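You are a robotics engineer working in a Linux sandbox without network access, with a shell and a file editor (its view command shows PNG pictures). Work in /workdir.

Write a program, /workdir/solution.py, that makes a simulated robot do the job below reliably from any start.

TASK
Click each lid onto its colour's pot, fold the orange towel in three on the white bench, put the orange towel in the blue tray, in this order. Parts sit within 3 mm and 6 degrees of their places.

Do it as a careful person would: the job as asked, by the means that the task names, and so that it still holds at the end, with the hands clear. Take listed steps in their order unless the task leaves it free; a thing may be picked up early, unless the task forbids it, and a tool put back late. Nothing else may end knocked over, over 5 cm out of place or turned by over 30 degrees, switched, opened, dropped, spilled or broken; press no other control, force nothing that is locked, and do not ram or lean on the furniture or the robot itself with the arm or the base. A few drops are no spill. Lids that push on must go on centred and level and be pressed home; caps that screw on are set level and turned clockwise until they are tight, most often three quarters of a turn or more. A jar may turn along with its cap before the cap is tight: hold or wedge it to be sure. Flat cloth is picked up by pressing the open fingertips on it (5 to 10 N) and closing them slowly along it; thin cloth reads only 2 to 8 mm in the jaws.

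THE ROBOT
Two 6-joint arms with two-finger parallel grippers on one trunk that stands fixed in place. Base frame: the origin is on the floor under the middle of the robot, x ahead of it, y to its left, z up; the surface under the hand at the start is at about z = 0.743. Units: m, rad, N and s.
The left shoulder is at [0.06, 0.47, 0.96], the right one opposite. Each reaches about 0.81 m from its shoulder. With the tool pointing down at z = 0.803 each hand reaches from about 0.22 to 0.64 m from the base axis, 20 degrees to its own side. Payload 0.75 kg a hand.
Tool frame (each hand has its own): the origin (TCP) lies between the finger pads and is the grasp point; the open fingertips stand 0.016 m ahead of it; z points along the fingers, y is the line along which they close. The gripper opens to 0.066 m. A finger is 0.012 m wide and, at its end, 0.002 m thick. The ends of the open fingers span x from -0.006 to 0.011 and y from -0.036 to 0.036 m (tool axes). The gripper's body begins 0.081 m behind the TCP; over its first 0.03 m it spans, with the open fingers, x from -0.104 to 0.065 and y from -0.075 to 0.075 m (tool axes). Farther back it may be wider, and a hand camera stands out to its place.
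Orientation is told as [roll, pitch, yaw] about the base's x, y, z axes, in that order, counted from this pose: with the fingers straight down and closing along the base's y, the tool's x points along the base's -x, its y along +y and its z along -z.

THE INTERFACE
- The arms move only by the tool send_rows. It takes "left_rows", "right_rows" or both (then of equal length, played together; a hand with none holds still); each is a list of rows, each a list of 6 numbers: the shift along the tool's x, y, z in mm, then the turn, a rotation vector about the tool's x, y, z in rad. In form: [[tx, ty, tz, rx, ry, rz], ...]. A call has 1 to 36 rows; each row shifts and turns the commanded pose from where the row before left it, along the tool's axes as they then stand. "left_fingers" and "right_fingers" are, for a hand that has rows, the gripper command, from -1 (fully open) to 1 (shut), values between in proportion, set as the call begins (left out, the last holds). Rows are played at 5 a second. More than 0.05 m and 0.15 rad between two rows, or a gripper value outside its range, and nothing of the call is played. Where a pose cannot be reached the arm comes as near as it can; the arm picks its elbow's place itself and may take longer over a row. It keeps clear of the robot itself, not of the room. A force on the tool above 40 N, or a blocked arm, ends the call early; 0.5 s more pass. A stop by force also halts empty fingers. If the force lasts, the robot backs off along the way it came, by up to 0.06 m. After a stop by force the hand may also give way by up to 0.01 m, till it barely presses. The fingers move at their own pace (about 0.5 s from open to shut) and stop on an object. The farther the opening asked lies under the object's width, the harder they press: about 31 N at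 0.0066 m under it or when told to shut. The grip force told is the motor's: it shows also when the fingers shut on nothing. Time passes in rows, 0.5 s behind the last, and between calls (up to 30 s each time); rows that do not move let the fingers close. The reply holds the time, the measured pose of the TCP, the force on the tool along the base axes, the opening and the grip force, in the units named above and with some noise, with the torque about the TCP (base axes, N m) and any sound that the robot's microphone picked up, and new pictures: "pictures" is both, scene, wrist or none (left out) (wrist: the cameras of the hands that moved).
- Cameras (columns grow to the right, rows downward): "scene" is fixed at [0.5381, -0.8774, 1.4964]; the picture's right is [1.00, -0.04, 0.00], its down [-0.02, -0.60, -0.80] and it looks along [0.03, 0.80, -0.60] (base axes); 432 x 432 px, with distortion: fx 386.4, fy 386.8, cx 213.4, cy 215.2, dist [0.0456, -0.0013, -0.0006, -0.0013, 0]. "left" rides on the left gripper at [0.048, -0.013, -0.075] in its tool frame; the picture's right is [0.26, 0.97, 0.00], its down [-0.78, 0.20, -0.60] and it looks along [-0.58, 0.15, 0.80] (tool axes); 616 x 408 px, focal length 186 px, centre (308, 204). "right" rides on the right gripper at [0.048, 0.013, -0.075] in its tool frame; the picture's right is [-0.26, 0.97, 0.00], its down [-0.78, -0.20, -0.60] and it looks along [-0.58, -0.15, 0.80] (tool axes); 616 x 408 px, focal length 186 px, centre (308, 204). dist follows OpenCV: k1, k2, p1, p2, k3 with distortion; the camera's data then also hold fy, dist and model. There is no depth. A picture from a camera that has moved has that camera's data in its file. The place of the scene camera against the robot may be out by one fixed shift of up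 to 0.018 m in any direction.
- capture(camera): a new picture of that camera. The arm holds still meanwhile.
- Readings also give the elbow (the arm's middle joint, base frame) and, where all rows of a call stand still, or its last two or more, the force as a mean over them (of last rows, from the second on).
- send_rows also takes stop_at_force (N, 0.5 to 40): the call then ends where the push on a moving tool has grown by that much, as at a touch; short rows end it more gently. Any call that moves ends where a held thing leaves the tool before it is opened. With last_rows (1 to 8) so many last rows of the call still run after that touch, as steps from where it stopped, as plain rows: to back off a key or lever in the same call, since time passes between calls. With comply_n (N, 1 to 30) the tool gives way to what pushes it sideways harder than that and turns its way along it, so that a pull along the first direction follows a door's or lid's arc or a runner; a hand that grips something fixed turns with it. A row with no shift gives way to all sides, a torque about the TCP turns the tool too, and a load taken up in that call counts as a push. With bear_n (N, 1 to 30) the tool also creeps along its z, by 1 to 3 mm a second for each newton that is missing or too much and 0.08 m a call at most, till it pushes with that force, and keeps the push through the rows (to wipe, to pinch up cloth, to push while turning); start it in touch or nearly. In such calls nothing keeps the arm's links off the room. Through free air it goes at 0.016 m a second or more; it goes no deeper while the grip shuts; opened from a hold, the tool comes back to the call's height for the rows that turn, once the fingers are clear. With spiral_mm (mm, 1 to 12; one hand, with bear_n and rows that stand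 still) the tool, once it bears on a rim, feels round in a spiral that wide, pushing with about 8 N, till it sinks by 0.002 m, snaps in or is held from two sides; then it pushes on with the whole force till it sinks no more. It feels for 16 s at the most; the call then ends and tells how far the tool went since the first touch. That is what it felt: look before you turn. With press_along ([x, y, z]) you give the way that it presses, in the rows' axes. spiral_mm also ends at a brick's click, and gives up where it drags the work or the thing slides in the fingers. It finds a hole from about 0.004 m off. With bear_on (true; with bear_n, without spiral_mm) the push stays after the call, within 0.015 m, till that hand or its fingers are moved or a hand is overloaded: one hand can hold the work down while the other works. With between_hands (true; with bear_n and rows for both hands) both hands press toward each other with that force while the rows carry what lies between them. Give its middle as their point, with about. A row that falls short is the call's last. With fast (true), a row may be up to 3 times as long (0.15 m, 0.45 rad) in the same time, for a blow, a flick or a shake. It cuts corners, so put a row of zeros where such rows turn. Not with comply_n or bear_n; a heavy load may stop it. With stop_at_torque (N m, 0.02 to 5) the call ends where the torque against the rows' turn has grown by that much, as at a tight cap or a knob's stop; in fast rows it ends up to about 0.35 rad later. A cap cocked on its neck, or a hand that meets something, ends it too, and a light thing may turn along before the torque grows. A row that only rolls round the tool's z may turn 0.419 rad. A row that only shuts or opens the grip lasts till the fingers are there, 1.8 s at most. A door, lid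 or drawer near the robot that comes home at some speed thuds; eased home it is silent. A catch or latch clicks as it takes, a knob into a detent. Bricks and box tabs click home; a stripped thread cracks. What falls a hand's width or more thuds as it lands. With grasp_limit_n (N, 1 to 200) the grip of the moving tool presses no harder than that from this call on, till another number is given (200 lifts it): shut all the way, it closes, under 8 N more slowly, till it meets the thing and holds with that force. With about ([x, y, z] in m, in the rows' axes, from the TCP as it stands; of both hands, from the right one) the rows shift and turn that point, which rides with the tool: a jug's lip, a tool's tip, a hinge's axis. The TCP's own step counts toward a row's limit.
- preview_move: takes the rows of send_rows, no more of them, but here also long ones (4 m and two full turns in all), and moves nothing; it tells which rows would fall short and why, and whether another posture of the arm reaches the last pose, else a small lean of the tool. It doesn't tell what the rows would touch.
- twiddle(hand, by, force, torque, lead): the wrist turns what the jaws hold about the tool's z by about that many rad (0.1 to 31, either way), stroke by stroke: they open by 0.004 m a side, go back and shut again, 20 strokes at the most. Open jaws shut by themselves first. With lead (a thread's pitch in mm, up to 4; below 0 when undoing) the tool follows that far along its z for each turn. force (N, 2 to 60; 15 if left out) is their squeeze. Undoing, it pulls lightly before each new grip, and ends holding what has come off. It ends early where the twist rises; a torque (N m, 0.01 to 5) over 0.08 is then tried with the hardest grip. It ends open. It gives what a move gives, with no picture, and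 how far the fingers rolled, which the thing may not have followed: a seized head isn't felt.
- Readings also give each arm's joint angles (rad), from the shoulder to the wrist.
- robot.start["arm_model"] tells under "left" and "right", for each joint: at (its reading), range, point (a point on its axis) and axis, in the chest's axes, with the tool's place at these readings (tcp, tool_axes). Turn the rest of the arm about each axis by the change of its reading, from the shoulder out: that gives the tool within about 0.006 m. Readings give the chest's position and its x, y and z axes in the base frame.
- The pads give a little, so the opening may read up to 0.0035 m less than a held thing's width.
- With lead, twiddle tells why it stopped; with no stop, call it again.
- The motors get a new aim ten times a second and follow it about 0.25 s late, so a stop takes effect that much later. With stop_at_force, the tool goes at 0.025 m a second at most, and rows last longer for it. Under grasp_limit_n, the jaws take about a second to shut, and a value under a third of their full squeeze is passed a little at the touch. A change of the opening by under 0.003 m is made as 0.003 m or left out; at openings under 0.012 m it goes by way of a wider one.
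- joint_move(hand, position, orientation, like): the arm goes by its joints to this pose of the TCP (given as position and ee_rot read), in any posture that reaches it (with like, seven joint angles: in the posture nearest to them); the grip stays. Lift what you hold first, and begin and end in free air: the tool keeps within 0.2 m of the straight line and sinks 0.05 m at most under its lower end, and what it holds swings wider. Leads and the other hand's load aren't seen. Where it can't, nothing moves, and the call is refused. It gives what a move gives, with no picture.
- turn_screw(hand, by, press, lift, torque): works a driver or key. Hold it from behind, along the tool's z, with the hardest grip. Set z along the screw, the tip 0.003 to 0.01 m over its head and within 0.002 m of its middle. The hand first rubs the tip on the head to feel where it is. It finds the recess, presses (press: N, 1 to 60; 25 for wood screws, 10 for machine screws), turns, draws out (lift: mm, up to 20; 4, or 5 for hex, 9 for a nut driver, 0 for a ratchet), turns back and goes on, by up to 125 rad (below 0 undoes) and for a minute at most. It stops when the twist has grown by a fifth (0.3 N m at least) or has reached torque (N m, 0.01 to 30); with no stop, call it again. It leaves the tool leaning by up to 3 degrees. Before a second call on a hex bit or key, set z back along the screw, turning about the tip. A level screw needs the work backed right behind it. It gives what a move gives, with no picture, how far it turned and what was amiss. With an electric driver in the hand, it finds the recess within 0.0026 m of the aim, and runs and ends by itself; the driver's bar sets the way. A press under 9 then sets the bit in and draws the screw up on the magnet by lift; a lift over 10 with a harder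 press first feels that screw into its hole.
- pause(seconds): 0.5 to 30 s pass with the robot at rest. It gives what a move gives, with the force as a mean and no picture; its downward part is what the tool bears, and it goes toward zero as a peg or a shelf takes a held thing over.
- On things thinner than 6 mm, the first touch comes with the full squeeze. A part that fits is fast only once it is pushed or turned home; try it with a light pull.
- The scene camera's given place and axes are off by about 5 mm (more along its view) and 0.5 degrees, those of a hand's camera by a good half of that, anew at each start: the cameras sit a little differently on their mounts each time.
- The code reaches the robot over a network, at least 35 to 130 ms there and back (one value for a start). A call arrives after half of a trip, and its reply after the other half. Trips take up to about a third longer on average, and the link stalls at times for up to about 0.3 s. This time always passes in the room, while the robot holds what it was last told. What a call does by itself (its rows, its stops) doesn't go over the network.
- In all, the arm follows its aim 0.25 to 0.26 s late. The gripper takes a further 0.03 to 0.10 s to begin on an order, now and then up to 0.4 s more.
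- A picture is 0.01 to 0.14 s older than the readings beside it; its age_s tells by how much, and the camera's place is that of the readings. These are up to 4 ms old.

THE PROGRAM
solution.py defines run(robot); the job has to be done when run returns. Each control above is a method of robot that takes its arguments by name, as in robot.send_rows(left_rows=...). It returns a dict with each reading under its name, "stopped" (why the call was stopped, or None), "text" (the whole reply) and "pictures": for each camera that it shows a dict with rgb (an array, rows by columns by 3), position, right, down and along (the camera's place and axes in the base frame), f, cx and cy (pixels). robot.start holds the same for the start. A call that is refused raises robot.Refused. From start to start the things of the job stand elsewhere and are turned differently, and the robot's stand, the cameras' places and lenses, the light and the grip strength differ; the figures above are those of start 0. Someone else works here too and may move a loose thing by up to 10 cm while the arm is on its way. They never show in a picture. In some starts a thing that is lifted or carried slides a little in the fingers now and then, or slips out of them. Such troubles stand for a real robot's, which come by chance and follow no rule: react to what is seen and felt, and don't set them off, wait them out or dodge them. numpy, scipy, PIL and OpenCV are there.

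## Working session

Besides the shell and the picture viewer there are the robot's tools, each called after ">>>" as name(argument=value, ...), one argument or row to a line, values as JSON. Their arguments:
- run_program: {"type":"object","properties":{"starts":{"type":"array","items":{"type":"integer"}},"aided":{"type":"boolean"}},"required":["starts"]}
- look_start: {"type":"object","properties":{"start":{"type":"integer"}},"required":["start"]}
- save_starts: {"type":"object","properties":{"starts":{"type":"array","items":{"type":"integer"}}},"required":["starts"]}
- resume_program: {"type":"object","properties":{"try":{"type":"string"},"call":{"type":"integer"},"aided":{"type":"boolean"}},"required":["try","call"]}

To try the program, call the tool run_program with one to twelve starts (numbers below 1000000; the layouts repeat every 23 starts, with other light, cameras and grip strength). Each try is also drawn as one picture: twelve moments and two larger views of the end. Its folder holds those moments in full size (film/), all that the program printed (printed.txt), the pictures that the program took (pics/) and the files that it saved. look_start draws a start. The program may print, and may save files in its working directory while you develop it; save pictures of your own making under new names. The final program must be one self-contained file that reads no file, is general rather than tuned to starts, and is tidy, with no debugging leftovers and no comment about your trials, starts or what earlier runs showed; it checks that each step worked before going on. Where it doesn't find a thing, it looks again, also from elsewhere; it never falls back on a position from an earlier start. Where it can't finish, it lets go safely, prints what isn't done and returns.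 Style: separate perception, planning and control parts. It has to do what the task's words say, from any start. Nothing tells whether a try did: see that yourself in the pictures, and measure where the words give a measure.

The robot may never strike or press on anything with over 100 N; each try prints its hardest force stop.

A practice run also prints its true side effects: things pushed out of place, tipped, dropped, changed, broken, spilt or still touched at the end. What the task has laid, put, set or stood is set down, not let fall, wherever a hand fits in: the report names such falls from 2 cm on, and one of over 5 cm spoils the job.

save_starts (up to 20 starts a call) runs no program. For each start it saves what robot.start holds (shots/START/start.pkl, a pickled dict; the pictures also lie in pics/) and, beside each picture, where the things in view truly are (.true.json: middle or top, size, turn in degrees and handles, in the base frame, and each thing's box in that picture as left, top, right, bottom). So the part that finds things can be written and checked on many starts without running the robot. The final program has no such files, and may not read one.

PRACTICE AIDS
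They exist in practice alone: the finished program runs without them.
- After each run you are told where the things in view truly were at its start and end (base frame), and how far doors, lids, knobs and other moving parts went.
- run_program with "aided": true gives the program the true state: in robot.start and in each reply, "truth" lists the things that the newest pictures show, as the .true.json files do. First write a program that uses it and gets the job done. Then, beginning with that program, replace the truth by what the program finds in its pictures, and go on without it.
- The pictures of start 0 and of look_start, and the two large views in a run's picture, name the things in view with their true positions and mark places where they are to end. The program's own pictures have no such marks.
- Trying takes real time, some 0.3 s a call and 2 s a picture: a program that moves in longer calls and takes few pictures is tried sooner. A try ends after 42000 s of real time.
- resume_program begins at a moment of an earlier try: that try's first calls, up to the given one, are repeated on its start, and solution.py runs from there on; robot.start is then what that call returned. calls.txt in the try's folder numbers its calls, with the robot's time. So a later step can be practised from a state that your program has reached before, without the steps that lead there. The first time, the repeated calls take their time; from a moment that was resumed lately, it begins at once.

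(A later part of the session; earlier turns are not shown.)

```bash
cd /workdir && cat src/30_fitting.py src/40_things.py
```

```text
# ======================================================================================
# Perception: fitting known outlines to a picture
# ======================================================================================

LOOSE = [0.04, 0.04, 0.03, 0.08, 0.08, 0.08]
LEVEL = [0.04, 0.04, 0.004, 0.007, 0.007, 0.1]
PERCHED = [0.01, 0.01, 0.004, 0.15, 0.15, 0.001]
IN_HAND = [0.004, 0.004, 0.004, 0.05, 0.05, 0.001]


@dataclass
class Contour:
    """Points on an outline in the thing's own frame, and the detector that finds them in a picture."""
    points: np.ndarray
    tangents: np.ndarray
    outward: np.ndarray
    detect: Callable

    def part(self, chosen):
        return Contour(self.points[chosen], self.tangents[chosen], self.outward[chosen], self.detect)


@dataclass
class Fit(Pose):
    """A fitted pose, its covariance, and for each contour how many of its points were confirmed."""
    covariance: np.ndarray = None
    support: np.ndarray = None


def peak_of(response, steps):
    """For each row, the place and height of its highest inner peak."""
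    inner = response[:, 1:-1]
    peaks = np.where((inner >= response[:, :-2]) & (inner >= response[:, 2:]), inner, 0)
    rows, k = np.arange(len(response)), peaks.argmax(1)
    before, top, after = response[rows, k], response[rows, k + 1], response[rows, k + 2]
    between = np.clip(0.5 * (after - before) / np.maximum(2 * top - before - after, 1e-9), -0.5, 0.5)
    return steps[k + 1] + between * (steps[1] - steps[0]), peaks[rows, k]


def step_detector(picture, channel, least, hidden=None):
    """Finds where a channel falls off most steeply outward, and there the place where the two colours mix evenly."""
    smooth = cv2.GaussianBlur(np.asarray(channel, np.float32), (0, 0), 0.8)
    clear = 1 - (picture.hidden if hidden is None else np.maximum(picture.hidden, hidden))

    def detect(pixels, normals, reach, _):
        steps = np.arange(-reach, reach + 0.01, 0.5)
        line = pixels[:, None] + normals[:, None] * steps[:, None]
        fall = sample(smooth, line - 1.5 * normals[:, None]) - sample(smooth, line + 1.5 * normals[:, None])
        offsets, strength = peak_of(fall, steps)
        edges = pixels + normals * offsets[:, None]
        profile = sample(picture.colour, edges[:, None] + normals[:, None] * np.linspace(-2.25, 2.25, 10)[:, None])
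        profile = profile - profile[:, -1:]
        inside = np.sum(profile * profile[:, :1], -1) / (np.sum(profile[:, :1] ** 2, -1) + 1e-6)
        offsets = offsets + np.clip(0.5 * np.clip(inside, 0, 1).sum(1) - 2.5, -1, 1)
        return offsets, (strength > least) & (sample(clear, edges) > 0.99)
    return detect


def ridge_detector(channel, hidden, width, least):
    """Finds the middle of a bright line of the given width in metres."""
    smooth = cv2.GaussianBlur(np.asarray(channel, np.float32), (0, 0), 0.7)

    def detect(pixels, normals, reach, pixels_per_metre):
        steps = np.arange(-reach, reach + 0.01, 0.5)
        line = pixels[:, None] + normals[:, None] * steps[:, None]
        side = (normals * np.maximum(width * pixels_per_metre, 2.0)[:, None])[:, None]
        middle = (sample(smooth, line - side / 4) + sample(smooth, line) + sample(smooth, line + side / 4)) / 3
        rise = middle - np.maximum(sample(smooth, line - side), sample(smooth, line + side))
        offsets, strength = peak_of(middle * (ndimage.maximum_filter1d(rise, 3) > least), steps)
        return offsets, (strength > 0) & (sample(1 - hidden, pixels + normals * offsets[:, None]) > 0.99)
    return detect


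def match_contour(picture, contour, pose, reach):
    """Edge pixels found near a contour, their normals, and which of them count."""
    points = pose.place(contour.points)
    pixels = picture.project(points)
    tangents = picture.project(points + 1e-4 * contour.tangents @ pose.axes.T) - pixels
    normals = unit(tangents[:, ::-1] * [1, -1])
    scale = np.sum((picture.project(points + 1e-4 * contour.outward @ pose.axes.T) - pixels) * normals, 1) / 1e-4
    normals *= np.sign(scale)[:, None]
    offsets, found = contour.detect(pixels, normals, reach, np.abs(scale))
    edges = pixels + normals * offsets[:, None]
    return edges, normals, found & picture.shows(edges, 5)


def search_reaches(picture, guess, doubt):
    """Search ranges in pixels that narrow from the guess's uncertainty in metres to the edge's own blur."""
    return np.geomspace(np.clip(doubt * picture.focal[0] / distance(guess.position, picture.position), 5, 45), 2.5, 7)


def fit_outline(picture, shape, guess, spread, reaches, least_support):
    """Moves a rigid shape from a guessed pose onto the edges in a picture; None if too few edges agree.

    `shape` gives the contours as seen from a viewpoint in the thing's frame, `spread` is the guess's
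    uncertainty (three shifts, three turns) and `reaches` are the search ranges of the rounds in pixels.
    """
    pose = Fit(guess.position.copy(), guess.axes.copy())
    prior = np.diag(1 / np.square(spread))
    for reach in reaches:
        contours = [contour for contour in shape(pose.local(picture.position)) if len(contour.points)]
        edges, normals, found = map(np.concatenate, zip(*[match_contour(picture, c, pose, reach) for c in contours]))
        model = np.concatenate([c.points for c in contours])
        scale = max(reach / 5, 0.6)
        for _ in range(4):
            points = pose.place(model)
            pixels = picture.project(points)
            miss = np.sum((pixels - edges) * normals, 1)
            slope = np.stack([np.sum((picture.project(points + 1e-5 * e) - pixels) * normals, 1) / 1e-5
                              for e in np.eye(3)], 1)
            jacobian = np.hstack([slope, np.cross(points - pose.position, slope)])
            weighted = jacobian.T * (found / (1 + (miss / scale) ** 2) / (2 * scale) ** 2)
            strayed = np.r_[pose.position - guess.position, turn_vector(pose.axes @ guess.axes.T)]
            pose.covariance = np.linalg.inv(weighted @ jacobian + prior)
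            change = -pose.covariance @ (weighted @ miss + prior @ strayed)
            pose.position, pose.axes = pose.position + change[:3], turn(change[3:]) @ pose.axes
    confirmed = np.split(found & (np.abs(miss) < 1.5), np.cumsum([len(c.points) for c in contours])[:-1])
    pose.support = np.array([part.sum() for part in confirmed])
    return pose if pose.support.sum() >= max(least_support, 0.5 * picture.sees(points).sum()) else None


def circle(radius, count=48):
    """Points and outward directions round a level circle."""
    angles = np.linspace(0, 2 * np.pi, count, endpoint=False)
    outward = np.stack([np.cos(angles), np.sin(angles), np.zeros(count)], 1)
    return outward * radius, outward


def ring(centre, radius, detect):
    points, outward = circle(radius)
    return Contour(centre + points, np.cross(UP, outward), outward, detect)


def rectangle(half, count=24, corner=0.02):
    """Points and outward directions along the sides of a level rectangle, without its corners."""
    points, outward = [], []
    for normal in ([1, 0, 0], [0, 1, 0], [-1, 0, 0], [0, -1, 0]):
        along = np.cross(UP, normal) * (at_height(half, 0) - corner)
        points.append(at_height(half, 0) * normal + np.linspace(-1, 1, count)[:, None] * along)
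        outward.append(np.tile(np.array(normal, float), (count, 1)))
    return np.concatenate(points), np.concatenate(outward)


def prism_contour(base, height, viewpoint, detect, foot_inset=0.0):
    """The silhouette of an upright prism: its foot where a wall faces the viewer, else its top."""
    points, outward = base
    faces_away = np.sum((viewpoint - points - UP * height) * (outward * height - UP * foot_inset), 1) < 0
    return Contour(points + np.where(faces_away[:, None], UP * height, -foot_inset * outward), np.cross(UP, outward),
                   outward, detect)


# ======================================================================================
# Perception: the fingers, the tray, the pot block and the lids
# ======================================================================================

FINGER_EDGES = (((-0.002, 0.0331, 0.012), (-0.0186, 0.0368, -0.045), (-1, -1, 0)),
                ((0.0015, 0.0328, 0.016), (0.0075, 0.0328, 0.016), (0, -1, 1)),
                ((0.0095, 0.0355, 0.013), (0.0172, 0.0469, -0.02), (1, 0, 0)))
FINGER_BODY = np.array([(-0.001, 0, 0.016), (0.009, 0, 0.016), (0.009, 0.002, 0.016), (0.023, 0.022, -0.044),
                        (0.023, 0.003, -0.044), (-0.024, 0.004, -0.064), (0.024, 0.003, -0.066),
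                        (0.025, 0.05, -0.066), (-0.024, 0.05, -0.066)])


def mounted_picture(picture, tool, opening):
    """A hand's picture given in the tool frame, with the camera's true place found from the open fingers."""
    picture.position, picture.axes = tool.relative(picture)
    detect = step_detector(picture, -np.minimum(picture.colour.max(-1), 0.7), 0.08)
    contours = [Contour(np.linspace(a, b, 14) * side, np.tile(unit(np.subtract(b, a)) * side, (14, 1)),
                        np.tile(unit(outward) * side, (14, 1)), detect)
                for a, b, outward in FINGER_EDGES for side in ([1, 1, 1], [1, -1, 1])]
    fit = fit_outline(picture, lambda _: contours, ORIGIN, [0.004] * 6, (30, 20, 10, 5, 3), 58)
    if fit:
        picture.position, picture.axes = fit.relative(picture)
    return picture.hiding(finger_mask(picture, ORIGIN, opening))


def finger_mask(picture, tool, opening):
    """The pixels that the hand's own fingers cover."""
    mask = np.zeros(picture.rgb.shape[:2], np.uint8)
    for side in ([1, 1, 1], [1, -1, 1]):
        pixels = picture.project(tool.place((FINGER_BODY + [0, opening / 2, 0]) * side))
        cv2.fillConvexPoly(mask, cv2.convexHull(np.clip(pixels, -2e4, 2e4).round().astype(np.int32)), 1)
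    return morph(mask, cv2.MORPH_DILATE, 3).astype(np.float32)


def lid_mask(picture, lid, margin):
    mask = np.zeros(picture.rgb.shape[:2], np.uint8)
    points = np.concatenate([circle(LID_RADIUS + margin)[0] + UP * z for z in (-margin / 2, LID_HEIGHT + margin)])
    cv2.fillConvexPoly(mask, cv2.convexHull(picture.project(lid.place(points)).round().astype(np.int32)), 1)
    return mask.astype(np.float32)


def spot_bench(picture):
    """A rough pose of the bench: the rectangle of its size that is paler than what lies beyond each of its edges."""
    view = TopView(picture, NOMINAL_BENCH_Z, low=(-0.7, -1.3), high=(1.9, 1.3), cell=0.01)
    paleness = np.where(view.seen, np.clip(view.colour.min(-1), 0.4, 1.2), np.nan).astype(np.float32)
    halves = np.round(BENCH_HALF / view.cell).astype(int)
    best = (0.0, None)
    for yaw in np.arange(-75.0, 76):
        straighten = cv2.getRotationMatrix2D((len(paleness) / 2,) * 2, yaw, 1)
        straight = cv2.warpAffine(paleness, straighten, paleness.shape, borderValue=np.nan)
        score = 0.0
        for (axis, half, length), side in itertools.product(zip((1, 0), halves, 2 * halves[::-1]), (-1, 1)):
            fall = np.nan_to_num(np.roll(straight, 2 * side, axis) - np.roll(straight, -2 * side, axis))
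            fall = np.clip(fall, -0.1, 0.1) + 0.2 * fall
            score = score + np.roll(ndimage.uniform_filter1d(fall, length, 1 - axis), -side * half, axis)
        if score.max() > best[0]:
            row, column = np.unravel_index(score.argmax(), score.shape)
            centre = view.place(cv2.invertAffineTransform(straighten) @ [column, row, 1])
            best = (score.max(), Pose(at_height(centre, NOMINAL_BENCH_Z), turn_z(np.radians(yaw))))
    return best[1]


def fit_bench(picture, guess, doubt):
    vivid = morph(np.ptp(picture.colour, axis=-1) > 0.33, cv2.MORPH_DILATE, 3)
    detect = step_detector(picture, np.clip(picture.colour.min(-1), 0.45, 0.9), 0.08, vivid)
    points, outward = rectangle(BENCH_HALF, 90)
    contours = [Contour(points, np.cross(UP, outward), outward, detect)]
    return fit_outline(picture, lambda _: contours, guess, LOOSE, search_reaches(picture, guess, doubt), 50)


def spot_tray(picture, bench_z):
    """A rough pose of the tray, if the picture shows nearly all of it; the towel may lie in it."""
    view = TopView(picture, bench_z + TRAY_HEIGHT / 2, cell=0.003)
    blue = morph(has_hue(view.colour, "blue", 0.35, 0.3), cv2.MORPH_OPEN, 2)
    with_towel = morph(blue | is_orange(view), cv2.MORPH_CLOSE, 3)
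    for region in itertools.chain(*[regions(mask, 2 * TRAY_HALF.prod() / view.cell ** 2) for mask in (blue, with_towel)]):
        centre, sides, angle = cv2.minAreaRect(view.grid[region & blue].astype(np.float32))
        if np.allclose(sorted(sides), 2 * TRAY_HALF[::-1], atol=0.07):
            return Pose(at_height(centre, bench_z), turn_z(wrap(np.radians(angle + 90 * (sides[0] < sides[1])), np.pi)))
    return None


def fit_tray(picture, guess, doubt):
    picture = picture.hiding(morph(is_orange(picture), cv2.MORPH_DILATE, 2))
    detect = step_detector(picture, np.clip(purity(picture.colour, "blue"), 0.1, 0.28), 0.08)
    base = rectangle(TRAY_HALF)
    return fit_outline(picture, lambda viewpoint: [prism_contour(base, TRAY_HEIGHT, viewpoint, detect, TRAY_FOOT_INSET)],
                       guess, LOOSE, search_reaches(picture, guess, doubt), 40)


def spot_block(picture, bench_z):
    """A rough pose of the block: the five colours in the pots' pattern, on dark wood."""
    view = TopView(picture, bench_z + POT_HEIGHT - 0.008, cell=0.004)
    layers = np.stack([cv2.blur((has_hue(view.colour, name, 0.42, 0.28) & view.seen).astype(np.float32), (7, 7))
                       for name in LID_COLOURS], -1)
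    layers = np.maximum(np.sqrt(np.abs(layers)), 0.3 * ~view.seen[..., None])
    wood = cv2.blur(((view.colour.max(-1) < 0.6) & view.seen).astype(np.float32), (35, 35))
    best = (0.0, None)
    for yaw in np.radians(np.arange(0, 90, 5)):
        shifts = np.round(POT_SPOTS @ turn_z(yaw).T / view.cell).astype(int)
        at_spots = np.stack([np.roll(layers, -shift[1::-1], (0, 1)) for shift in shifts])
        score = np.minimum(at_spots.max(0).mean(-1), at_spots.max(-1).mean(0)) * np.minimum(0.5 + 2 * wood, 1)
        if score.max() > best[0]:
            centre = view.grid[np.unravel_index(score.argmax(), score.shape)]
            best = (score.max(), Pose(at_height(centre, bench_z), turn_z(yaw)))
    return best[1] if best[0] > 0.47 else None


def fit_block(picture, guess, doubt, lids, spread=LOOSE):
    """The block by its outline and, for each pot, its white rim or the top of the lid named in `lids`."""
    value = picture.colour.min(-1)
    vivid = morph(np.ptp(picture.colour, axis=-1) > 0.3, cv2.MORPH_DILATE, 3)
    edge = step_detector(picture, -np.minimum(value, 0.7), 0.1, vivid)
    mouth = step_detector(picture, -np.minimum(value, 0.7), 0.1)
    rim = ridge_detector(value, picture.hidden, POT_RIM_WIDTH, 0.07)
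    tops = {pot: step_detector(picture, purity(picture.colour, name), 0.1) for pot, name in lids.items()}

    def pot_contour(pot, viewpoint):
        spot = POT_SPOTS[pot]
        if pot in tops:
            top = ring(at_height(spot, SEATED_LID_TOP), LID_RADIUS - 0.0004, tops[pot])
            return top.part(np.sum((viewpoint - top.points) * top.outward, 1) < 0)
        if distance(viewpoint, at_height(spot, POT_HEIGHT)) < 0.17:
            return ring(at_height(spot, POT_HEIGHT), POT_RIM_RADIUS - POT_RIM_WIDTH / 2, mouth)
        return ring(at_height(spot, POT_HEIGHT), POT_RIM_RADIUS, rim)

    def shape(viewpoint):
        outline = prism_contour(rectangle(BLOCK_HALF, 24, 0.006), BLOCK_THICKNESS, viewpoint, edge)
        rising = (viewpoint - outline.points) / (viewpoint - outline.points)[:, 2:]
        sight_lines = outline.points + np.linspace(0, POT_HEIGHT - BLOCK_THICKNESS, 5)[:, None, None] * rising
        past_pots = np.linalg.norm((sight_lines[:, :, None] - POT_SPOTS)[..., :2], axis=-1).min((0, 2)) > LID_RADIUS
        return [pot_contour(pot, viewpoint) for pot in range(len(POT_SPOTS))] + [outline.part(past_pots)]
    return fit_outline(picture, shape, guess, spread, search_reaches(picture, guess, doubt), 25)


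def pot_colours(picture, block):
    """For each lid colour, how much of each pot's mouth shows that colour."""
    mouth = np.concatenate([circle(radius, 16)[0] for radius in (0.004, 0.009, 0.014)])
    pixels = picture.project(block.place(POT_SPOTS[:, None] + mouth + UP * (POT_HEIGHT - 0.003)))
    colour, seen = sample(picture.colour, pixels), sample(1 - picture.hidden, pixels)
    return np.array([(has_hue(colour, name) * seen).mean(1) for name in LID_COLOURS])


def shows_rim(picture, block, pot):
    """Whether a pot's white rim can be seen, so that it has no lid on."""
    rings = [circle(radius, 24)[0] for radius in POT_RIM_RADIUS + np.linspace(-0.0015, 0.0015, 5)]
    centre = at_height(POT_SPOTS[pot], POT_HEIGHT)
    rim, inside = (sample(picture.colour, picture.project(block.place(centre + points))).min(-1)
                   for points in (np.array(rings), circle(0.015, 24)[0]))
    return np.mean(rim.max(0) > inside + 0.15) > 0.5


def assign_pots(picture, block):
    """Which pot has which colour, if at least four of them show theirs."""
    shares, names = pot_colours(picture, block), range(len(LID_COLOURS))
    pots = max(itertools.permutations(names), key=lambda order: shares[names, order].sum())
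    return dict(zip(LID_COLOURS, pots)) if np.sum(shares[names, pots] > 0.3) >= 4 else None


def spot_lid(picture, name, bench, tray, block):
    """A rough place of a lid that lies loose on the bench."""
    view = TopView(picture, bench.position[2] + LID_HEIGHT * 0.6)
    masks = [morph(has_hue(view.colour, name, least, 0.3) & view.seen, cv2.MORPH_OPEN, 5) for least in (0.25, 0.14)]
    full = np.pi * (LID_RADIUS / view.cell) ** 2
    best = (0.0, None)
    for region in itertools.chain(*[regions(mask, 0.45 * full) for mask in masks]):
        places = view.grid[region]
        centre = at_height(places.mean(0), bench.position[2])
        if len(places) > 2.4 * full or np.ptp(places, axis=0).max() > 0.095 or hides(picture, block, centre + UP * 0.01):
            continue
        if outside(bench, BENCH_HALF, centre) > -0.012 or outside(tray, TRAY_HALF, centre) < 0.02:
            continue
        around = view.at(view.colour, centre + circle(0.045)[0])
        on_white = np.mean((around.min(-1) > 0.45) & (hsv(around)[1] < 0.22))
        score = on_white * min(len(places) / full, 1) * purity(view.colour[region], name).mean()
        if on_white > 0.25 and score > best[0]:
            best = (score, centre)
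    return best[1]


def hides(picture, block, point):
    """Whether the block with its pots stands between the camera and a point."""
    if block is None:
        return False
    solids = [at_height(BLOCK_HALF, 0) * np.sign(POT_SPOTS[1:])]
    solids += [np.concatenate([circle(LID_RADIUS, 12)[0] + at_height(spot, z) for z in (0.01, 0.065)])
               for spot in POT_SPOTS]
    pixel = tuple(map(float, picture.project(point)))
    return any(cv2.pointPolygonTest(cv2.convexHull(picture.project(block.place(solid)).astype(np.float32)), pixel,
                                    False) >= 0 for solid in solids)


def clutter_under_fingers(picture, tool):
    """The share of the ground round the open fingertips that shows something other than the bench."""
    spots = np.concatenate([tool.place(FINGERTIP + [0, side * 0.041, 0]) + circle(0.009, 8)[0] for side in (1, -1)])
    _, saturation, value = hsv(sample(picture.colour, picture.project(spots)))
    return float(np.mean(picture.sees(spots) & ((saturation > 0.25) | (value < 0.35))))


def fit_lid(picture, name, guess, doubt, spread=LEVEL):
    """The pose of a lid, by the middle of its underside."""
    detect = step_detector(picture, purity(picture.colour, name), 0.08)
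    base = circle(LID_RADIUS, 64)
    return fit_outline(picture, lambda viewpoint: [prism_contour(base, LID_HEIGHT, viewpoint, detect)],
                       guess, spread, search_reaches(picture, guess, doubt), 18)
```

```bash
cd /workdir && cat src/43_towel.py src/45_survey.py src/55_planning.py
```

```text
# ======================================================================================
# Perception: the towel
# ======================================================================================

@dataclass
class Hold:
    """One point or two by which to lift the towel, and the way into the cloth at each.

    `span` is the length of cloth between them and `drop` how far it will hang down. A hold is `clean` if it
    takes the two corners of a hem that lies out straight and whole.
    """
    points: np.ndarray
    inward: np.ndarray
    span: float
    drop: float
    clean: bool = False


@dataclass
class Sheet:
    """A rectangle of cloth; `along` is the way from one striped end toward the other."""
    centre: np.ndarray
    along: np.ndarray
    length: float
    width: float

    def point(self, ahead, aside):
        return self.centre + np.multiply.outer(ahead, self.along) + np.multiply.outer(aside, across(self.along))

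    def turned(self, quarters):
        """The same rectangle with `along` turned by so many right angles."""
        sides = (self.width, self.length) if quarters % 2 else (self.length, self.width)
        return Sheet(self.centre, direction(heading(self.along) + quarters * np.pi / 2), *sides)

    def corners(self, end):
        return self.point(end * self.length / 2, np.array([-0.5, 0.5]) * self.width)


class Towel:
    """The towel as one picture shows it: its outline, counter-clockwise, and its white stripes."""

    STEP, HEADINGS = 0.004, 12

    def __init__(self, view, mask):
        self.view, self.mask = view, mask
        self.area = mask.sum() * view.cell ** 2
        self.centre = view.grid[mask].mean(0)
        self.whole = bool(view.seen[morph(mask, cv2.MORPH_DILATE, 2)].all())
        self.depth = ndimage.distance_transform_edt(mask) * view.cell
        self.outline = self.trace()
        self.inward, self.bend, self.corners = self.find_corners()
        self.stripes = self.find_stripes()

    def trace(self):
        cells = max(cv2.findContours(self.mask.astype(np.uint8), cv2.RETR_EXTERNAL, cv2.CHAIN_APPROX_NONE)[0], key=len)
        points = self.view.place(cells[::int(np.sign(cv2.contourArea(cells, True))), 0])
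        points = ndimage.gaussian_filter1d(points, 1.2, axis=0, mode="wrap")
        marks = np.cumsum(np.linalg.norm(points - np.roll(points, 1, 0), axis=1))
        wanted = np.linspace(0, marks[-1], round(marks[-1] / self.STEP), endpoint=False)
        return np.column_stack([np.interp(wanted, marks, values, period=marks[-1]) for values in points.T])

    def find_corners(self):
        """Along the outline, the way into the cloth and how sharply it bends; and where it bends most."""
        points = self.outline
        before, after = unit(points - np.roll(points, 6, 0)), unit(np.roll(points, -6, 0) - points)
        bend = np.arctan2(np.sum(across(before) * after, 1), np.sum(before * after, 1))
        peaks = np.flatnonzero(bend == ndimage.maximum_filter1d(bend, 9, mode="wrap"))
        return across(unit(before + after)), bend, peaks[bend[peaks] >= min(0.45, np.median(bend[peaks]))]

    def find_stripes(self):
        """For each heading, a map of how clearly a pale band runs that way."""
        saturation = hsv(self.view.colour)[1]
        pale = np.clip(0.92 - saturation / np.median(saturation[self.mask]), 0, 0.4) / 0.4
        pale = (pale * morph(self.mask, cv2.MORPH_ERODE, 0.004 / self.view.cell)).astype(np.float32)
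        x, y = np.meshgrid(*[np.arange(-16, 17) * self.view.cell] * 2)
        maps = []
        for c, s in map(direction, np.arange(self.HEADINGS) * np.pi / self.HEADINGS):
            window, aside = np.exp(-0.5 * ((c * x + s * y) / 0.009) ** 2), c * y - s * x
            bands = [window * (np.abs(aside - middle) < half) for middle, half in ((0, 0.007), (0.014, 0.004), (-0.014, 0.004))]
            band, *flanks = [cv2.filter2D(pale, -1, kernel / kernel.sum()) for kernel in bands]
            maps.append(band - np.maximum(*flanks))
        maps = np.array(maps)
        return np.clip((maps - np.maximum(np.roll(maps, self.HEADINGS // 2, 0), 0) - 0.04) / 0.12, 0, 1)

    def striped(self, places, ways):
        """How clearly stripes run the given ways at the given places."""
        index = np.round(np.arctan2(ways[..., 1], ways[..., 0]) / np.pi * self.HEADINGS).astype(int) % self.HEADINGS
        cells = np.clip(np.round(self.view.cells(places)).astype(int), 0, np.array(self.mask.shape[::-1]) - 1)
        return self.stripes[index, cells[..., 1], cells[..., 0]]

    def hems(self, least_trust):
        """Holds on the stretches of the outline that run from corner to corner beside a stripe, the best first."""
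        points, count = self.outline, len(self.outline)
        beside = np.max([self.striped(points + depth * self.inward, across(self.inward) + slant * self.inward)
                         for depth in np.arange(0.008, 0.05, 0.003) for slant in (-0.2, 0.2)], 0)
        options = []
        for ends in map(list, itertools.permutations(self.corners, 2)):
            stretch = (ends[0] + np.arange((ends[1] - ends[0]) % count + 1)) % count
            length, chord = len(stretch) * self.STEP / TOWEL_WIDTH, distance(*points[ends]) / TOWEL_WIDTH
            trust = beside[stretch].mean()
            merit = length * (trust - 0.5) + 0.5 * chord - 4 * max(length - 1.04, 0) + 0.15 * np.minimum(self.bend[ends], 1.5).sum()
            if chord > 0.55 and length < 1.2 and trust > least_trust:
                options.append((-merit, stretch, trust))
        holds, used = [], np.zeros(count, bool)
        for _, stretch, trust in sorted(options, key=lambda option: option[0]):
            if not used[stretch[1:-1]].any():
                used[stretch] = True
                holds.append(self.hem_hold(stretch, trust))
        return holds

    def hem_hold(self, stretch, trust):
        ends, inset = stretch[[0, -1]], round(CORNER_INSET / self.STEP)
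        chord = self.outline[ends[1]] - self.outline[ends[0]]
        span, drop = min(len(stretch) * self.STEP, TOWEL_WIDTH) - 2 * CORNER_INSET, TOWEL_LENGTH - PINCH_INSET - PINCH_WIDTH / 2
        inward = across(unit([chord, chord]))
        points = self.outline[stretch[[inset, -1 - inset]]] + PINCH_INSET * inward
        on_cloth = self.view.at(self.depth, points + PINCH_WIDTH / 2 * inward).min() > 0.006
        if abs(np.linalg.norm(chord) - TOWEL_WIDTH) < 0.025 and trust > 0.8 and on_cloth:
            return Hold(points, inward, span, drop, True)
        return self.corner_hold(ends, span, drop)

    def corner_hold(self, corners, span, drop):
        return Hold(self.outline[corners] + TIP_INSET * self.inward[corners], self.inward[corners], span, drop)

    def diagonals(self):
        """A hold on two corners that lie so far apart that they must be opposite ones, if there are such."""
        ends = max(map(list, itertools.combinations(self.corners, 2)), key=lambda pair: distance(*self.outline[pair]))
        span = min(distance(*self.outline[ends]), TOWEL_DIAGONAL) - 2 * CORNER_INSET
        return [self.corner_hold(ends, span, TOWEL_DIAGONAL / 2)] if span > TOWEL_LENGTH else []

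    def tips(self, origin):
        """Holds on single corners of the outline, the farthest from a place first."""
        order = np.argsort(-np.linalg.norm(self.outline[self.corners] - origin, axis=1))
        return [self.corner_hold([corner], 0.0, TOWEL_DIAGONAL - 2 * CORNER_INSET) for corner in self.corners[order[:3]]]

    def sheet(self, about_along):
        """The rectangle that the outline's straight parts follow, with `along` nearest to the given way."""
        points = self.outline
        tangent = unit(np.roll(points, -8, 0) - np.roll(points, 8, 0))
        angles = np.arctan2(tangent[:, 1], tangent[:, 0])
        angle = np.angle(np.exp(4j * angles).sum()) / 4
        angle += np.median(wrap(angles - angle, np.pi / 2))
        along = direction(heading(about_along) + wrap(angle - heading(about_along), np.pi / 2))
        normals = np.array([along, across(along), -along, -across(along)])
        sides = [np.median((points @ normal)[np.argsort(across(tangent) @ normal)[:len(points) // 9]]) for normal in normals]
        return Sheet(sides @ normals / 2, along, sides[0] + sides[2], sides[1] + sides[3])

    def nearest(self, places):
        """For each place, the nearest point of the outline."""
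        return self.outline[np.linalg.norm(self.outline - places[:, None], axis=-1).argmin(1)]

    def crossings(self, sheet, aside):
        """Where a line along the rectangle, this far from its middle, enters the cloth and leaves it."""
        line = sheet.point(np.arange(-0.25, 0.25, 0.001), aside)
        return line[np.flatnonzero(self.view.at(self.mask, line) > 0.5)[[0, -1]]]

    def inmost(self, place):
        """The point nearest to a place that has room for both fingers on the cloth."""
        points = self.view.grid[self.depth >= min(0.04, self.depth.max())]
        return points[np.linalg.norm(points - place, axis=1).argmin()]

    def surround(self, margin):
        points = self.outline[::5] + margin * unit(self.outline[::5] - self.centre)
        return np.c_[points, np.full(len(points), self.view.z)]

    def lies_in(self, tray):
        return bool(outside(tray, TRAY_HALF, self.surround(0)).max() < 0)

    def touches(self, tray):
        return bool(outside(tray, TRAY_HALF, self.surround(0)).min() < 0)

    def folded_sheet(self, folds, about_along, slack):
        """The towel's rectangle if it looks as it should with one fold or with two; else None.

        Its size and outline must be right within `slack`, and the top flap must show its double stripe, which a
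        curled or tucked hem does not.
        """
        sheet = self.sheet(about_along)
        if folds == 2 and sheet.length > sheet.width:
            sheet = sheet.turned(1)
        misses = [sheet.length - TOWEL_LENGTH * (3 - folds) / 3, sheet.width - TOWEL_WIDTH, self.raggedness(sheet)]
        flap = sheet.length if folds == 2 else TOWEL_LENGTH - CREASE - sheet.length
        stripe = sheet.length / 2 - flap + STRIPE_INSET
        white = max(self.white_across(sheet, side * stripe) for side in (1, -1)[:folds])
        return sheet if np.abs(misses).max() < slack and white > STRIPE_WHITE / 2 else None

    def raggedness(self, sheet):
        """How far the outline strays from a rectangle at most, or falls short of one of its corners."""
        local = np.abs((self.outline - sheet.centre) @ np.column_stack([sheet.along, across(sheet.along)]))
        corners = np.concatenate([sheet.corners(-1), sheet.corners(1)])
        return float(max(np.abs(np.max(local - [sheet.length / 2, sheet.width / 2], 1)).max(),
                         np.linalg.norm(self.nearest(corners) - corners, axis=1).max()))

    def white_across(self, sheet, ahead):
        """How wide a band of white runs across most of a rectangle at about the given place."""
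        step = 0.001
        places = sheet.point(ahead + np.arange(-0.028, 0.028, step)[:, None], np.linspace(-0.45, 0.45, 45) * sheet.width)
        saturation = hsv(self.view.at(self.view.colour, places))[1]
        pale = np.maximum(1 - saturation / (np.percentile(saturation, 60, axis=0) + 1e-6), 0)
        return step * np.percentile(np.sum(pale * (self.view.at(self.depth, places) > 0.004), 0), 30)


def outside(box, half, points):
    """How far points lie outside a level rectangle, seen from above; below zero inside it."""
    return np.max(np.abs(box.local(points)[..., :2]) - half, axis=-1)


def towel_mask(view, bench):
    """The largest orange patch on the bench, with its stripes and stains; None if there is none."""
    on_bench = np.all(np.abs((view.grid - bench.position[:2]) @ bench.axes[:2, :2]) < BENCH_HALF + 0.003, -1)
    orange = is_orange(view) & view.seen & on_bench
    orange = morph(morph(orange, cv2.MORPH_OPEN, 0.002 / view.cell), cv2.MORPH_CLOSE, 0.012 / view.cell)
    patches = [patch for patch in regions(orange, 0.005 / view.cell ** 2) if np.median(view.colour[patch].max(-1)) > 0.5]
    return ndimage.binary_fill_holes(patches[0]) if patches else None


def see_towel(picture, bench, height):
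    z = bench.position[2] + height
    view = TopView(picture, z, cell=0.004)
    mask = towel_mask(view, bench)
    if mask is not None:
        view = TopView(picture, z, view.grid[mask].min(0) - 0.04, view.grid[mask].max(0) + 0.04, 0.0015)
        mask = towel_mask(view, bench)
    return None if mask is None else Towel(view, mask)


def hem_offset(picture, point, inward):
    """How far beyond a point, along `inward`, a close picture shows the cloth to begin; zero if it doesn't show."""
    view = TopView(picture, point[2], point[:2] - 0.04, point[:2] + 0.04, 0.0005)
    steps = np.arange(-0.02, 0.02, view.cell)
    lines = Sheet(point[:2], inward, 0, 0).point(steps, np.linspace(-0.014, 0.014, 15)[:, None])
    cloth, seen = view.at(morph(is_orange(view), cv2.MORPH_OPEN, 2) & view.seen, lines) > 0.5, view.at(view.seen, lines) > 0.99
    firsts = [first for first, clear in zip(cloth.argmax(1), seen) if first >= 6 and clear[first - 6:first].all()]
    return float(np.median(steps[firsts])) if len(firsts) >= 4 else 0.0


# ======================================================================================
# Perception: what all sightings say together
# ======================================================================================

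class Survey:
    """One Kalman filter over the bench's height, the places of the rigid things and the cameras' errors."""

    ARM_ERROR = [0.025, 0.008, 0.008, 0.07, 0.05, 0.06, 0.012, 0.007, 0.006]

    def __init__(self):
        self.slots, self.mean, self.covariance = {}, np.zeros(0), np.zeros((0, 0))
        self.assume("height", [NOMINAL_BENCH_Z], [0.01])
        self.assume("scene", np.zeros(6), [0.012] * 3 + [0.008] * 3)

    def __contains__(self, name):
        return name in self.slots

    def __getitem__(self, name):
        return self.mean[self.slots[name]]

    @property
    def bench_z(self):
        return float(self["height"][0])

    def pose(self, name):
        return Pose(at_height(self[name], self.bench_z), turn_z(self[name][2]))

    def assume(self, name, mean, spread):
        """Begins an entry afresh."""
        if name not in self:
            self.slots[name] = len(self.mean) + np.arange(len(mean))
            self.mean, self.covariance = np.r_[self.mean, mean], block_diag(self.covariance, np.eye(len(mean)))
        slots = self.slots[name]
        self.mean[slots] = mean
        self.covariance[slots] = self.covariance[:, slots] = 0
        self.covariance[slots, slots] = np.square(spread)

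    def update(self, names, misfit, noise, limit=np.inf):
        """Draws the named entries toward a misfit of zero; False if the misfit is too large to be true."""
        slots = np.concatenate([self.slots[name] for name in names])
        miss = misfit(self.mean[slots])
        slope = np.zeros((len(miss), len(self.mean)))
        slope[:, slots] = derivative(misfit, self.mean[slots])
        weight = np.linalg.inv(slope @ self.covariance @ slope.T + noise)
        surprise = np.sqrt(miss @ weight @ miss)
        if surprise > limit:
            return False
        gain = self.covariance @ slope.T @ weight / max(1.0, surprise / 3) ** 2
        self.mean = self.mean - gain @ miss
        self.covariance = self.covariance - gain @ slope @ self.covariance
        return True

    def add_arm(self, name, kinematics):
        """An arm's joints are off by degrees, but such that its fingertips are off by millimetres only."""
        self.assume(name, np.zeros(9), self.ARM_ERROR)
        place = at_height(kinematics.shoulder + [0.45, 0, 0], NOMINAL_BENCH_Z + 0.05)
        slope = kinematics.jacobian(kinematics.inverse(place, FINGERS_DOWN))[:3]
        self.update([name], lambda errors: slope @ errors[:6] + errors[6:], np.eye(3) * 0.005 ** 2)

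    def aim(self, picture):
        picture.position, picture.axes = picture.mounting(self[picture.camera])

    def sight(self, name, picture, fit, loose=True):
        """Takes in a thing's fitted pose. A loose thing may have been nudged, or moved right away."""
        seen = Pose(picture.position, picture.axes).relative(fit)

        def misfit(values):
            pose = picture.mounting(values[4:]).carry(seen)
            return np.r_[pose.position - at_height(values, values[3]), turn_vector(pose.axes @ turn_z(-values[2]))]

        place = np.r_[fit.position[:2], heading(fit.axes[:, 0])]
        noise = 4 * fit.covariance + np.diag(np.square([0.0012] * 3 + [0.005] * 3))
        names = [name, "height", picture.camera]
        if name in self and loose:
            self.covariance[self.slots[name], self.slots[name]] += np.square([0.003, 0.003, 0.015])
        if name not in self or not self.update(names, misfit, noise, 6.0) and loose:
            self.assume(name, place, [0.1, 0.1, 0.5])
            self.update(names, misfit, noise, 6.0)
        self.aim(picture)
        fit.position, fit.axes = Pose(picture.position, picture.axes).carry(seen)


def derivative(function, values, step=1e-5):
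    here = function(values)
    return np.column_stack([(function(values + step * e) - here) / step for e in np.eye(len(values))])


# ======================================================================================
# Planning: where a hand can go
# ======================================================================================

FINGERTIP = np.array([0.004, 0.0, 0.016])
HAND_OUTLINE = np.array([(x, side * y, z) for side in (1, -1) for x, y, z in (
    (0.03, 0.075, -0.07), (-0.03, 0.075, -0.07), (0.03, 0.075, -0.111), (-0.03, 0.075, -0.111),
    (-0.104, 0.025, -0.1), (-0.11, 0.025, -0.13), (0.065, 0.025, -0.072), (0.04, 0.045, -0.22), (-0.04, 0.045, -0.22))])
FINGER_OUTLINE = np.array([(0.003 + x * (0.004 + 0.28 * back), y * (0.002 + 0.33 * back), 0.016 - back)
                           for back in np.linspace(0, 0.07, 8) for x in (-1, 1) for y in (-1, 1)])
HAND_BALLS = np.array([(0, 0, -0.02, 0.04), (0, 0.045, -0.085, 0.038), (0, -0.045, -0.085, 0.038), (0, 0, -0.14, 0.042),
                       (-0.078, 0, -0.11, 0.036), (0.045, 0, -0.08, 0.026)])
OBSTACLES = (("tray", TRAY_HALF, TRAY_HEIGHT), ("block", BLOCK_HALF, SEATED_LID_TOP))
STAND_FRONT, STAND_TOP = 0.18, 0.835


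def cheapest(options):
    """Of pairs of cost and choice, the one that costs least."""
    return min(options, key=lambda option: option[0], default=(np.inf, None))


def tool_pose(tip, yaw, tilt, spin=0.0):
    """The fingertips at a point and pointing forward along a heading by `tilt`; `spin` turns the jaws."""
    axes = turn_z(yaw) @ turn_y(-tilt) @ turn_z(spin) @ FINGERS_DOWN
    return Pose(np.asarray(tip, float) - axes @ FINGERTIP, axes)


def level_axes(tool):
    """Level axes that head the way the tool does."""
    return turn_z(heading(np.cross(tool.axes[:, 1], UP)))


def parking_pose(survey, kinematics):
    return tool_pose(at_height(kinematics.shoulder + [0.28, 0, 0], survey.bench_z + 0.22), 0.0, 0.0)


def clearance(survey, points):
    """How far points stay from the bench, from what may stand beyond its far edges, from the robot's own stand,
    and from tray and block."""
    on_bench = survey.pose("bench").local(points)
    gaps = [BENCH_HALF[0] - on_bench[:, 0], BENCH_HALF[1] - np.abs(on_bench[:, 1]), on_bench[:, 2],
            np.maximum(points[:, 0] - STAND_FRONT, points[:, 2] - STAND_TOP)]
    for name, half, height in OBSTACLES:
        if name in survey:
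            gaps.append(np.maximum(outside(survey.pose(name), half, points), on_bench[:, 2] - height))
    return float(np.min(gaps))


def finger_clearance(survey, tool, opening):
    """How far the fingers stay from the block and from the tray's wall, on whichever side of it they are."""
    points = tool.place(FINGER_OUTLINE + np.sign(FINGER_OUTLINE) * [0, opening / 2, 0])
    gaps = [np.inf]
    for name, half, height in OBSTACLES:
        if name in survey:
            beside = outside(survey.pose(name), half, points)
            beside = -beside - 2 * TRAY_FOOT_INSET if name == "tray" and beside[0] < 0 else beside
            gaps.append(np.maximum(beside, points[:, 2] - survey.bench_z - height).min())
    return float(min(gaps))


def strain(survey, kinematics, tool, lift=0.0):
    """Zero where the hand fits and the arm reaches, also when raised by `lift`; more the worse it is."""
    effort = max(kinematics.effort(tool.raised(height)) for height in {0.0, lift})
    return effort + 200 * max(0.008 - clearance(survey, tool.place(HAND_OUTLINE)), 0)


def easiest_yaw(survey, kinematics, tip, tilt, tipped=0.0, hindrance=lambda tool: 0.0):
    """The cost and the pose of the best heading for a tilt at a point, where the hand may tip farther."""
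    def cost(off):
        tools = [tool_pose(tip, outward + off, tilt + more) for more in sorted({0.0, tipped})]
        return max(strain(survey, kinematics, tool, 0.03) for tool in tools) + 0.3 * abs(off) + hindrance(tools[0]), tools[0]
    outward = heading(tip - kinematics.shoulder)
    return cheapest(map(cost, np.radians(np.arange(-90, 91, 15))))


def plan_tilt(survey, kinematics, tips, tipped=0.0):
    """The one tilt that suits the arm best at all the points; at the last the hand may tip farther."""
    def cost(tilt):
        return abs(tilt - 0.07) + sum(easiest_yaw(survey, kinematics, tip, tilt, tipped * (tip is tips[-1]))[0]
                                      for tip in tips)
    return min(np.radians(np.arange(0, 53, 4)), key=cost)


def plan_push(survey, kinematics, tips):
    """Poses that take the fingertips, pointing forward, from one place to another."""
    options = [[tool_pose(tip, heading(tips[1] - tips[0]), tilt) for tip in tips] for tilt in np.radians(np.arange(20, 41, 4))]
    return min(options, key=lambda tools: sum(strain(survey, kinematics, tool) for tool in tools))


def plan_view(survey, kinematics, lens, points):
    """A near and steep pose that has all the points in sight; `lens` is the hand's picture in the tool frame."""
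    target = points.mean(0)
    outward = heading(target - kinematics.shoulder)
    options = []
    for tilt, off in itertools.product(np.radians(np.arange(0, 57, 4)), np.radians(np.arange(-60, 61, 15))):
        axes = tool_pose(target, outward + off, tilt).axes
        reach, ahead = (grid.ravel() for grid in np.meshgrid(np.arange(0.24, 0.65, 0.04), np.arange(0, 0.45, 0.07)))
        sights = unit(np.column_stack([-ahead, 0 * ahead, 1 + 0 * ahead]))
        eyes = target - reach[:, None] * sights @ axes.T
        places = eyes - axes @ lens.position
        coarseness = np.sum((points - eyes[:, None]) ** 2, -1).max(1) / (eyes - target)[:, 2]
        costs = 20 * np.mean(~lens.sees((points - places[:, None]) @ axes), 1) + 3 * coarseness + 0.1 * abs(off)
        options += [(cost, Pose(place, axes)) for cost, place in zip(costs, places)]
    best = (np.inf, None)
    for cost, tool in sorted(options, key=lambda option: option[0]):
        if cost < best[0]:
            best = cheapest([best, (cost + strain(survey, kinematics, tool), tool)])
    return best[1]


def swing(kinematics, start, goal, floor):
    """Poses that lead from one to another by even turns of the joints, with the fingertips above a floor."""
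    def aloft(pose):
        ahead, _, height = pose.place(FINGERTIP)
        return pose.raised(max(floor - height, STAND_TOP + 0.06 - 4 * max(ahead - STAND_FRONT - 0.05, 0) - height, 0))
    ends = [kinematics.within_reach(kinematics.inverse(*aloft(pose))) for pose in (start, goal)]
    return [aloft(Pose(*kinematics.forward(q))) for q in np.linspace(*ends, 7)] + [goal]
```

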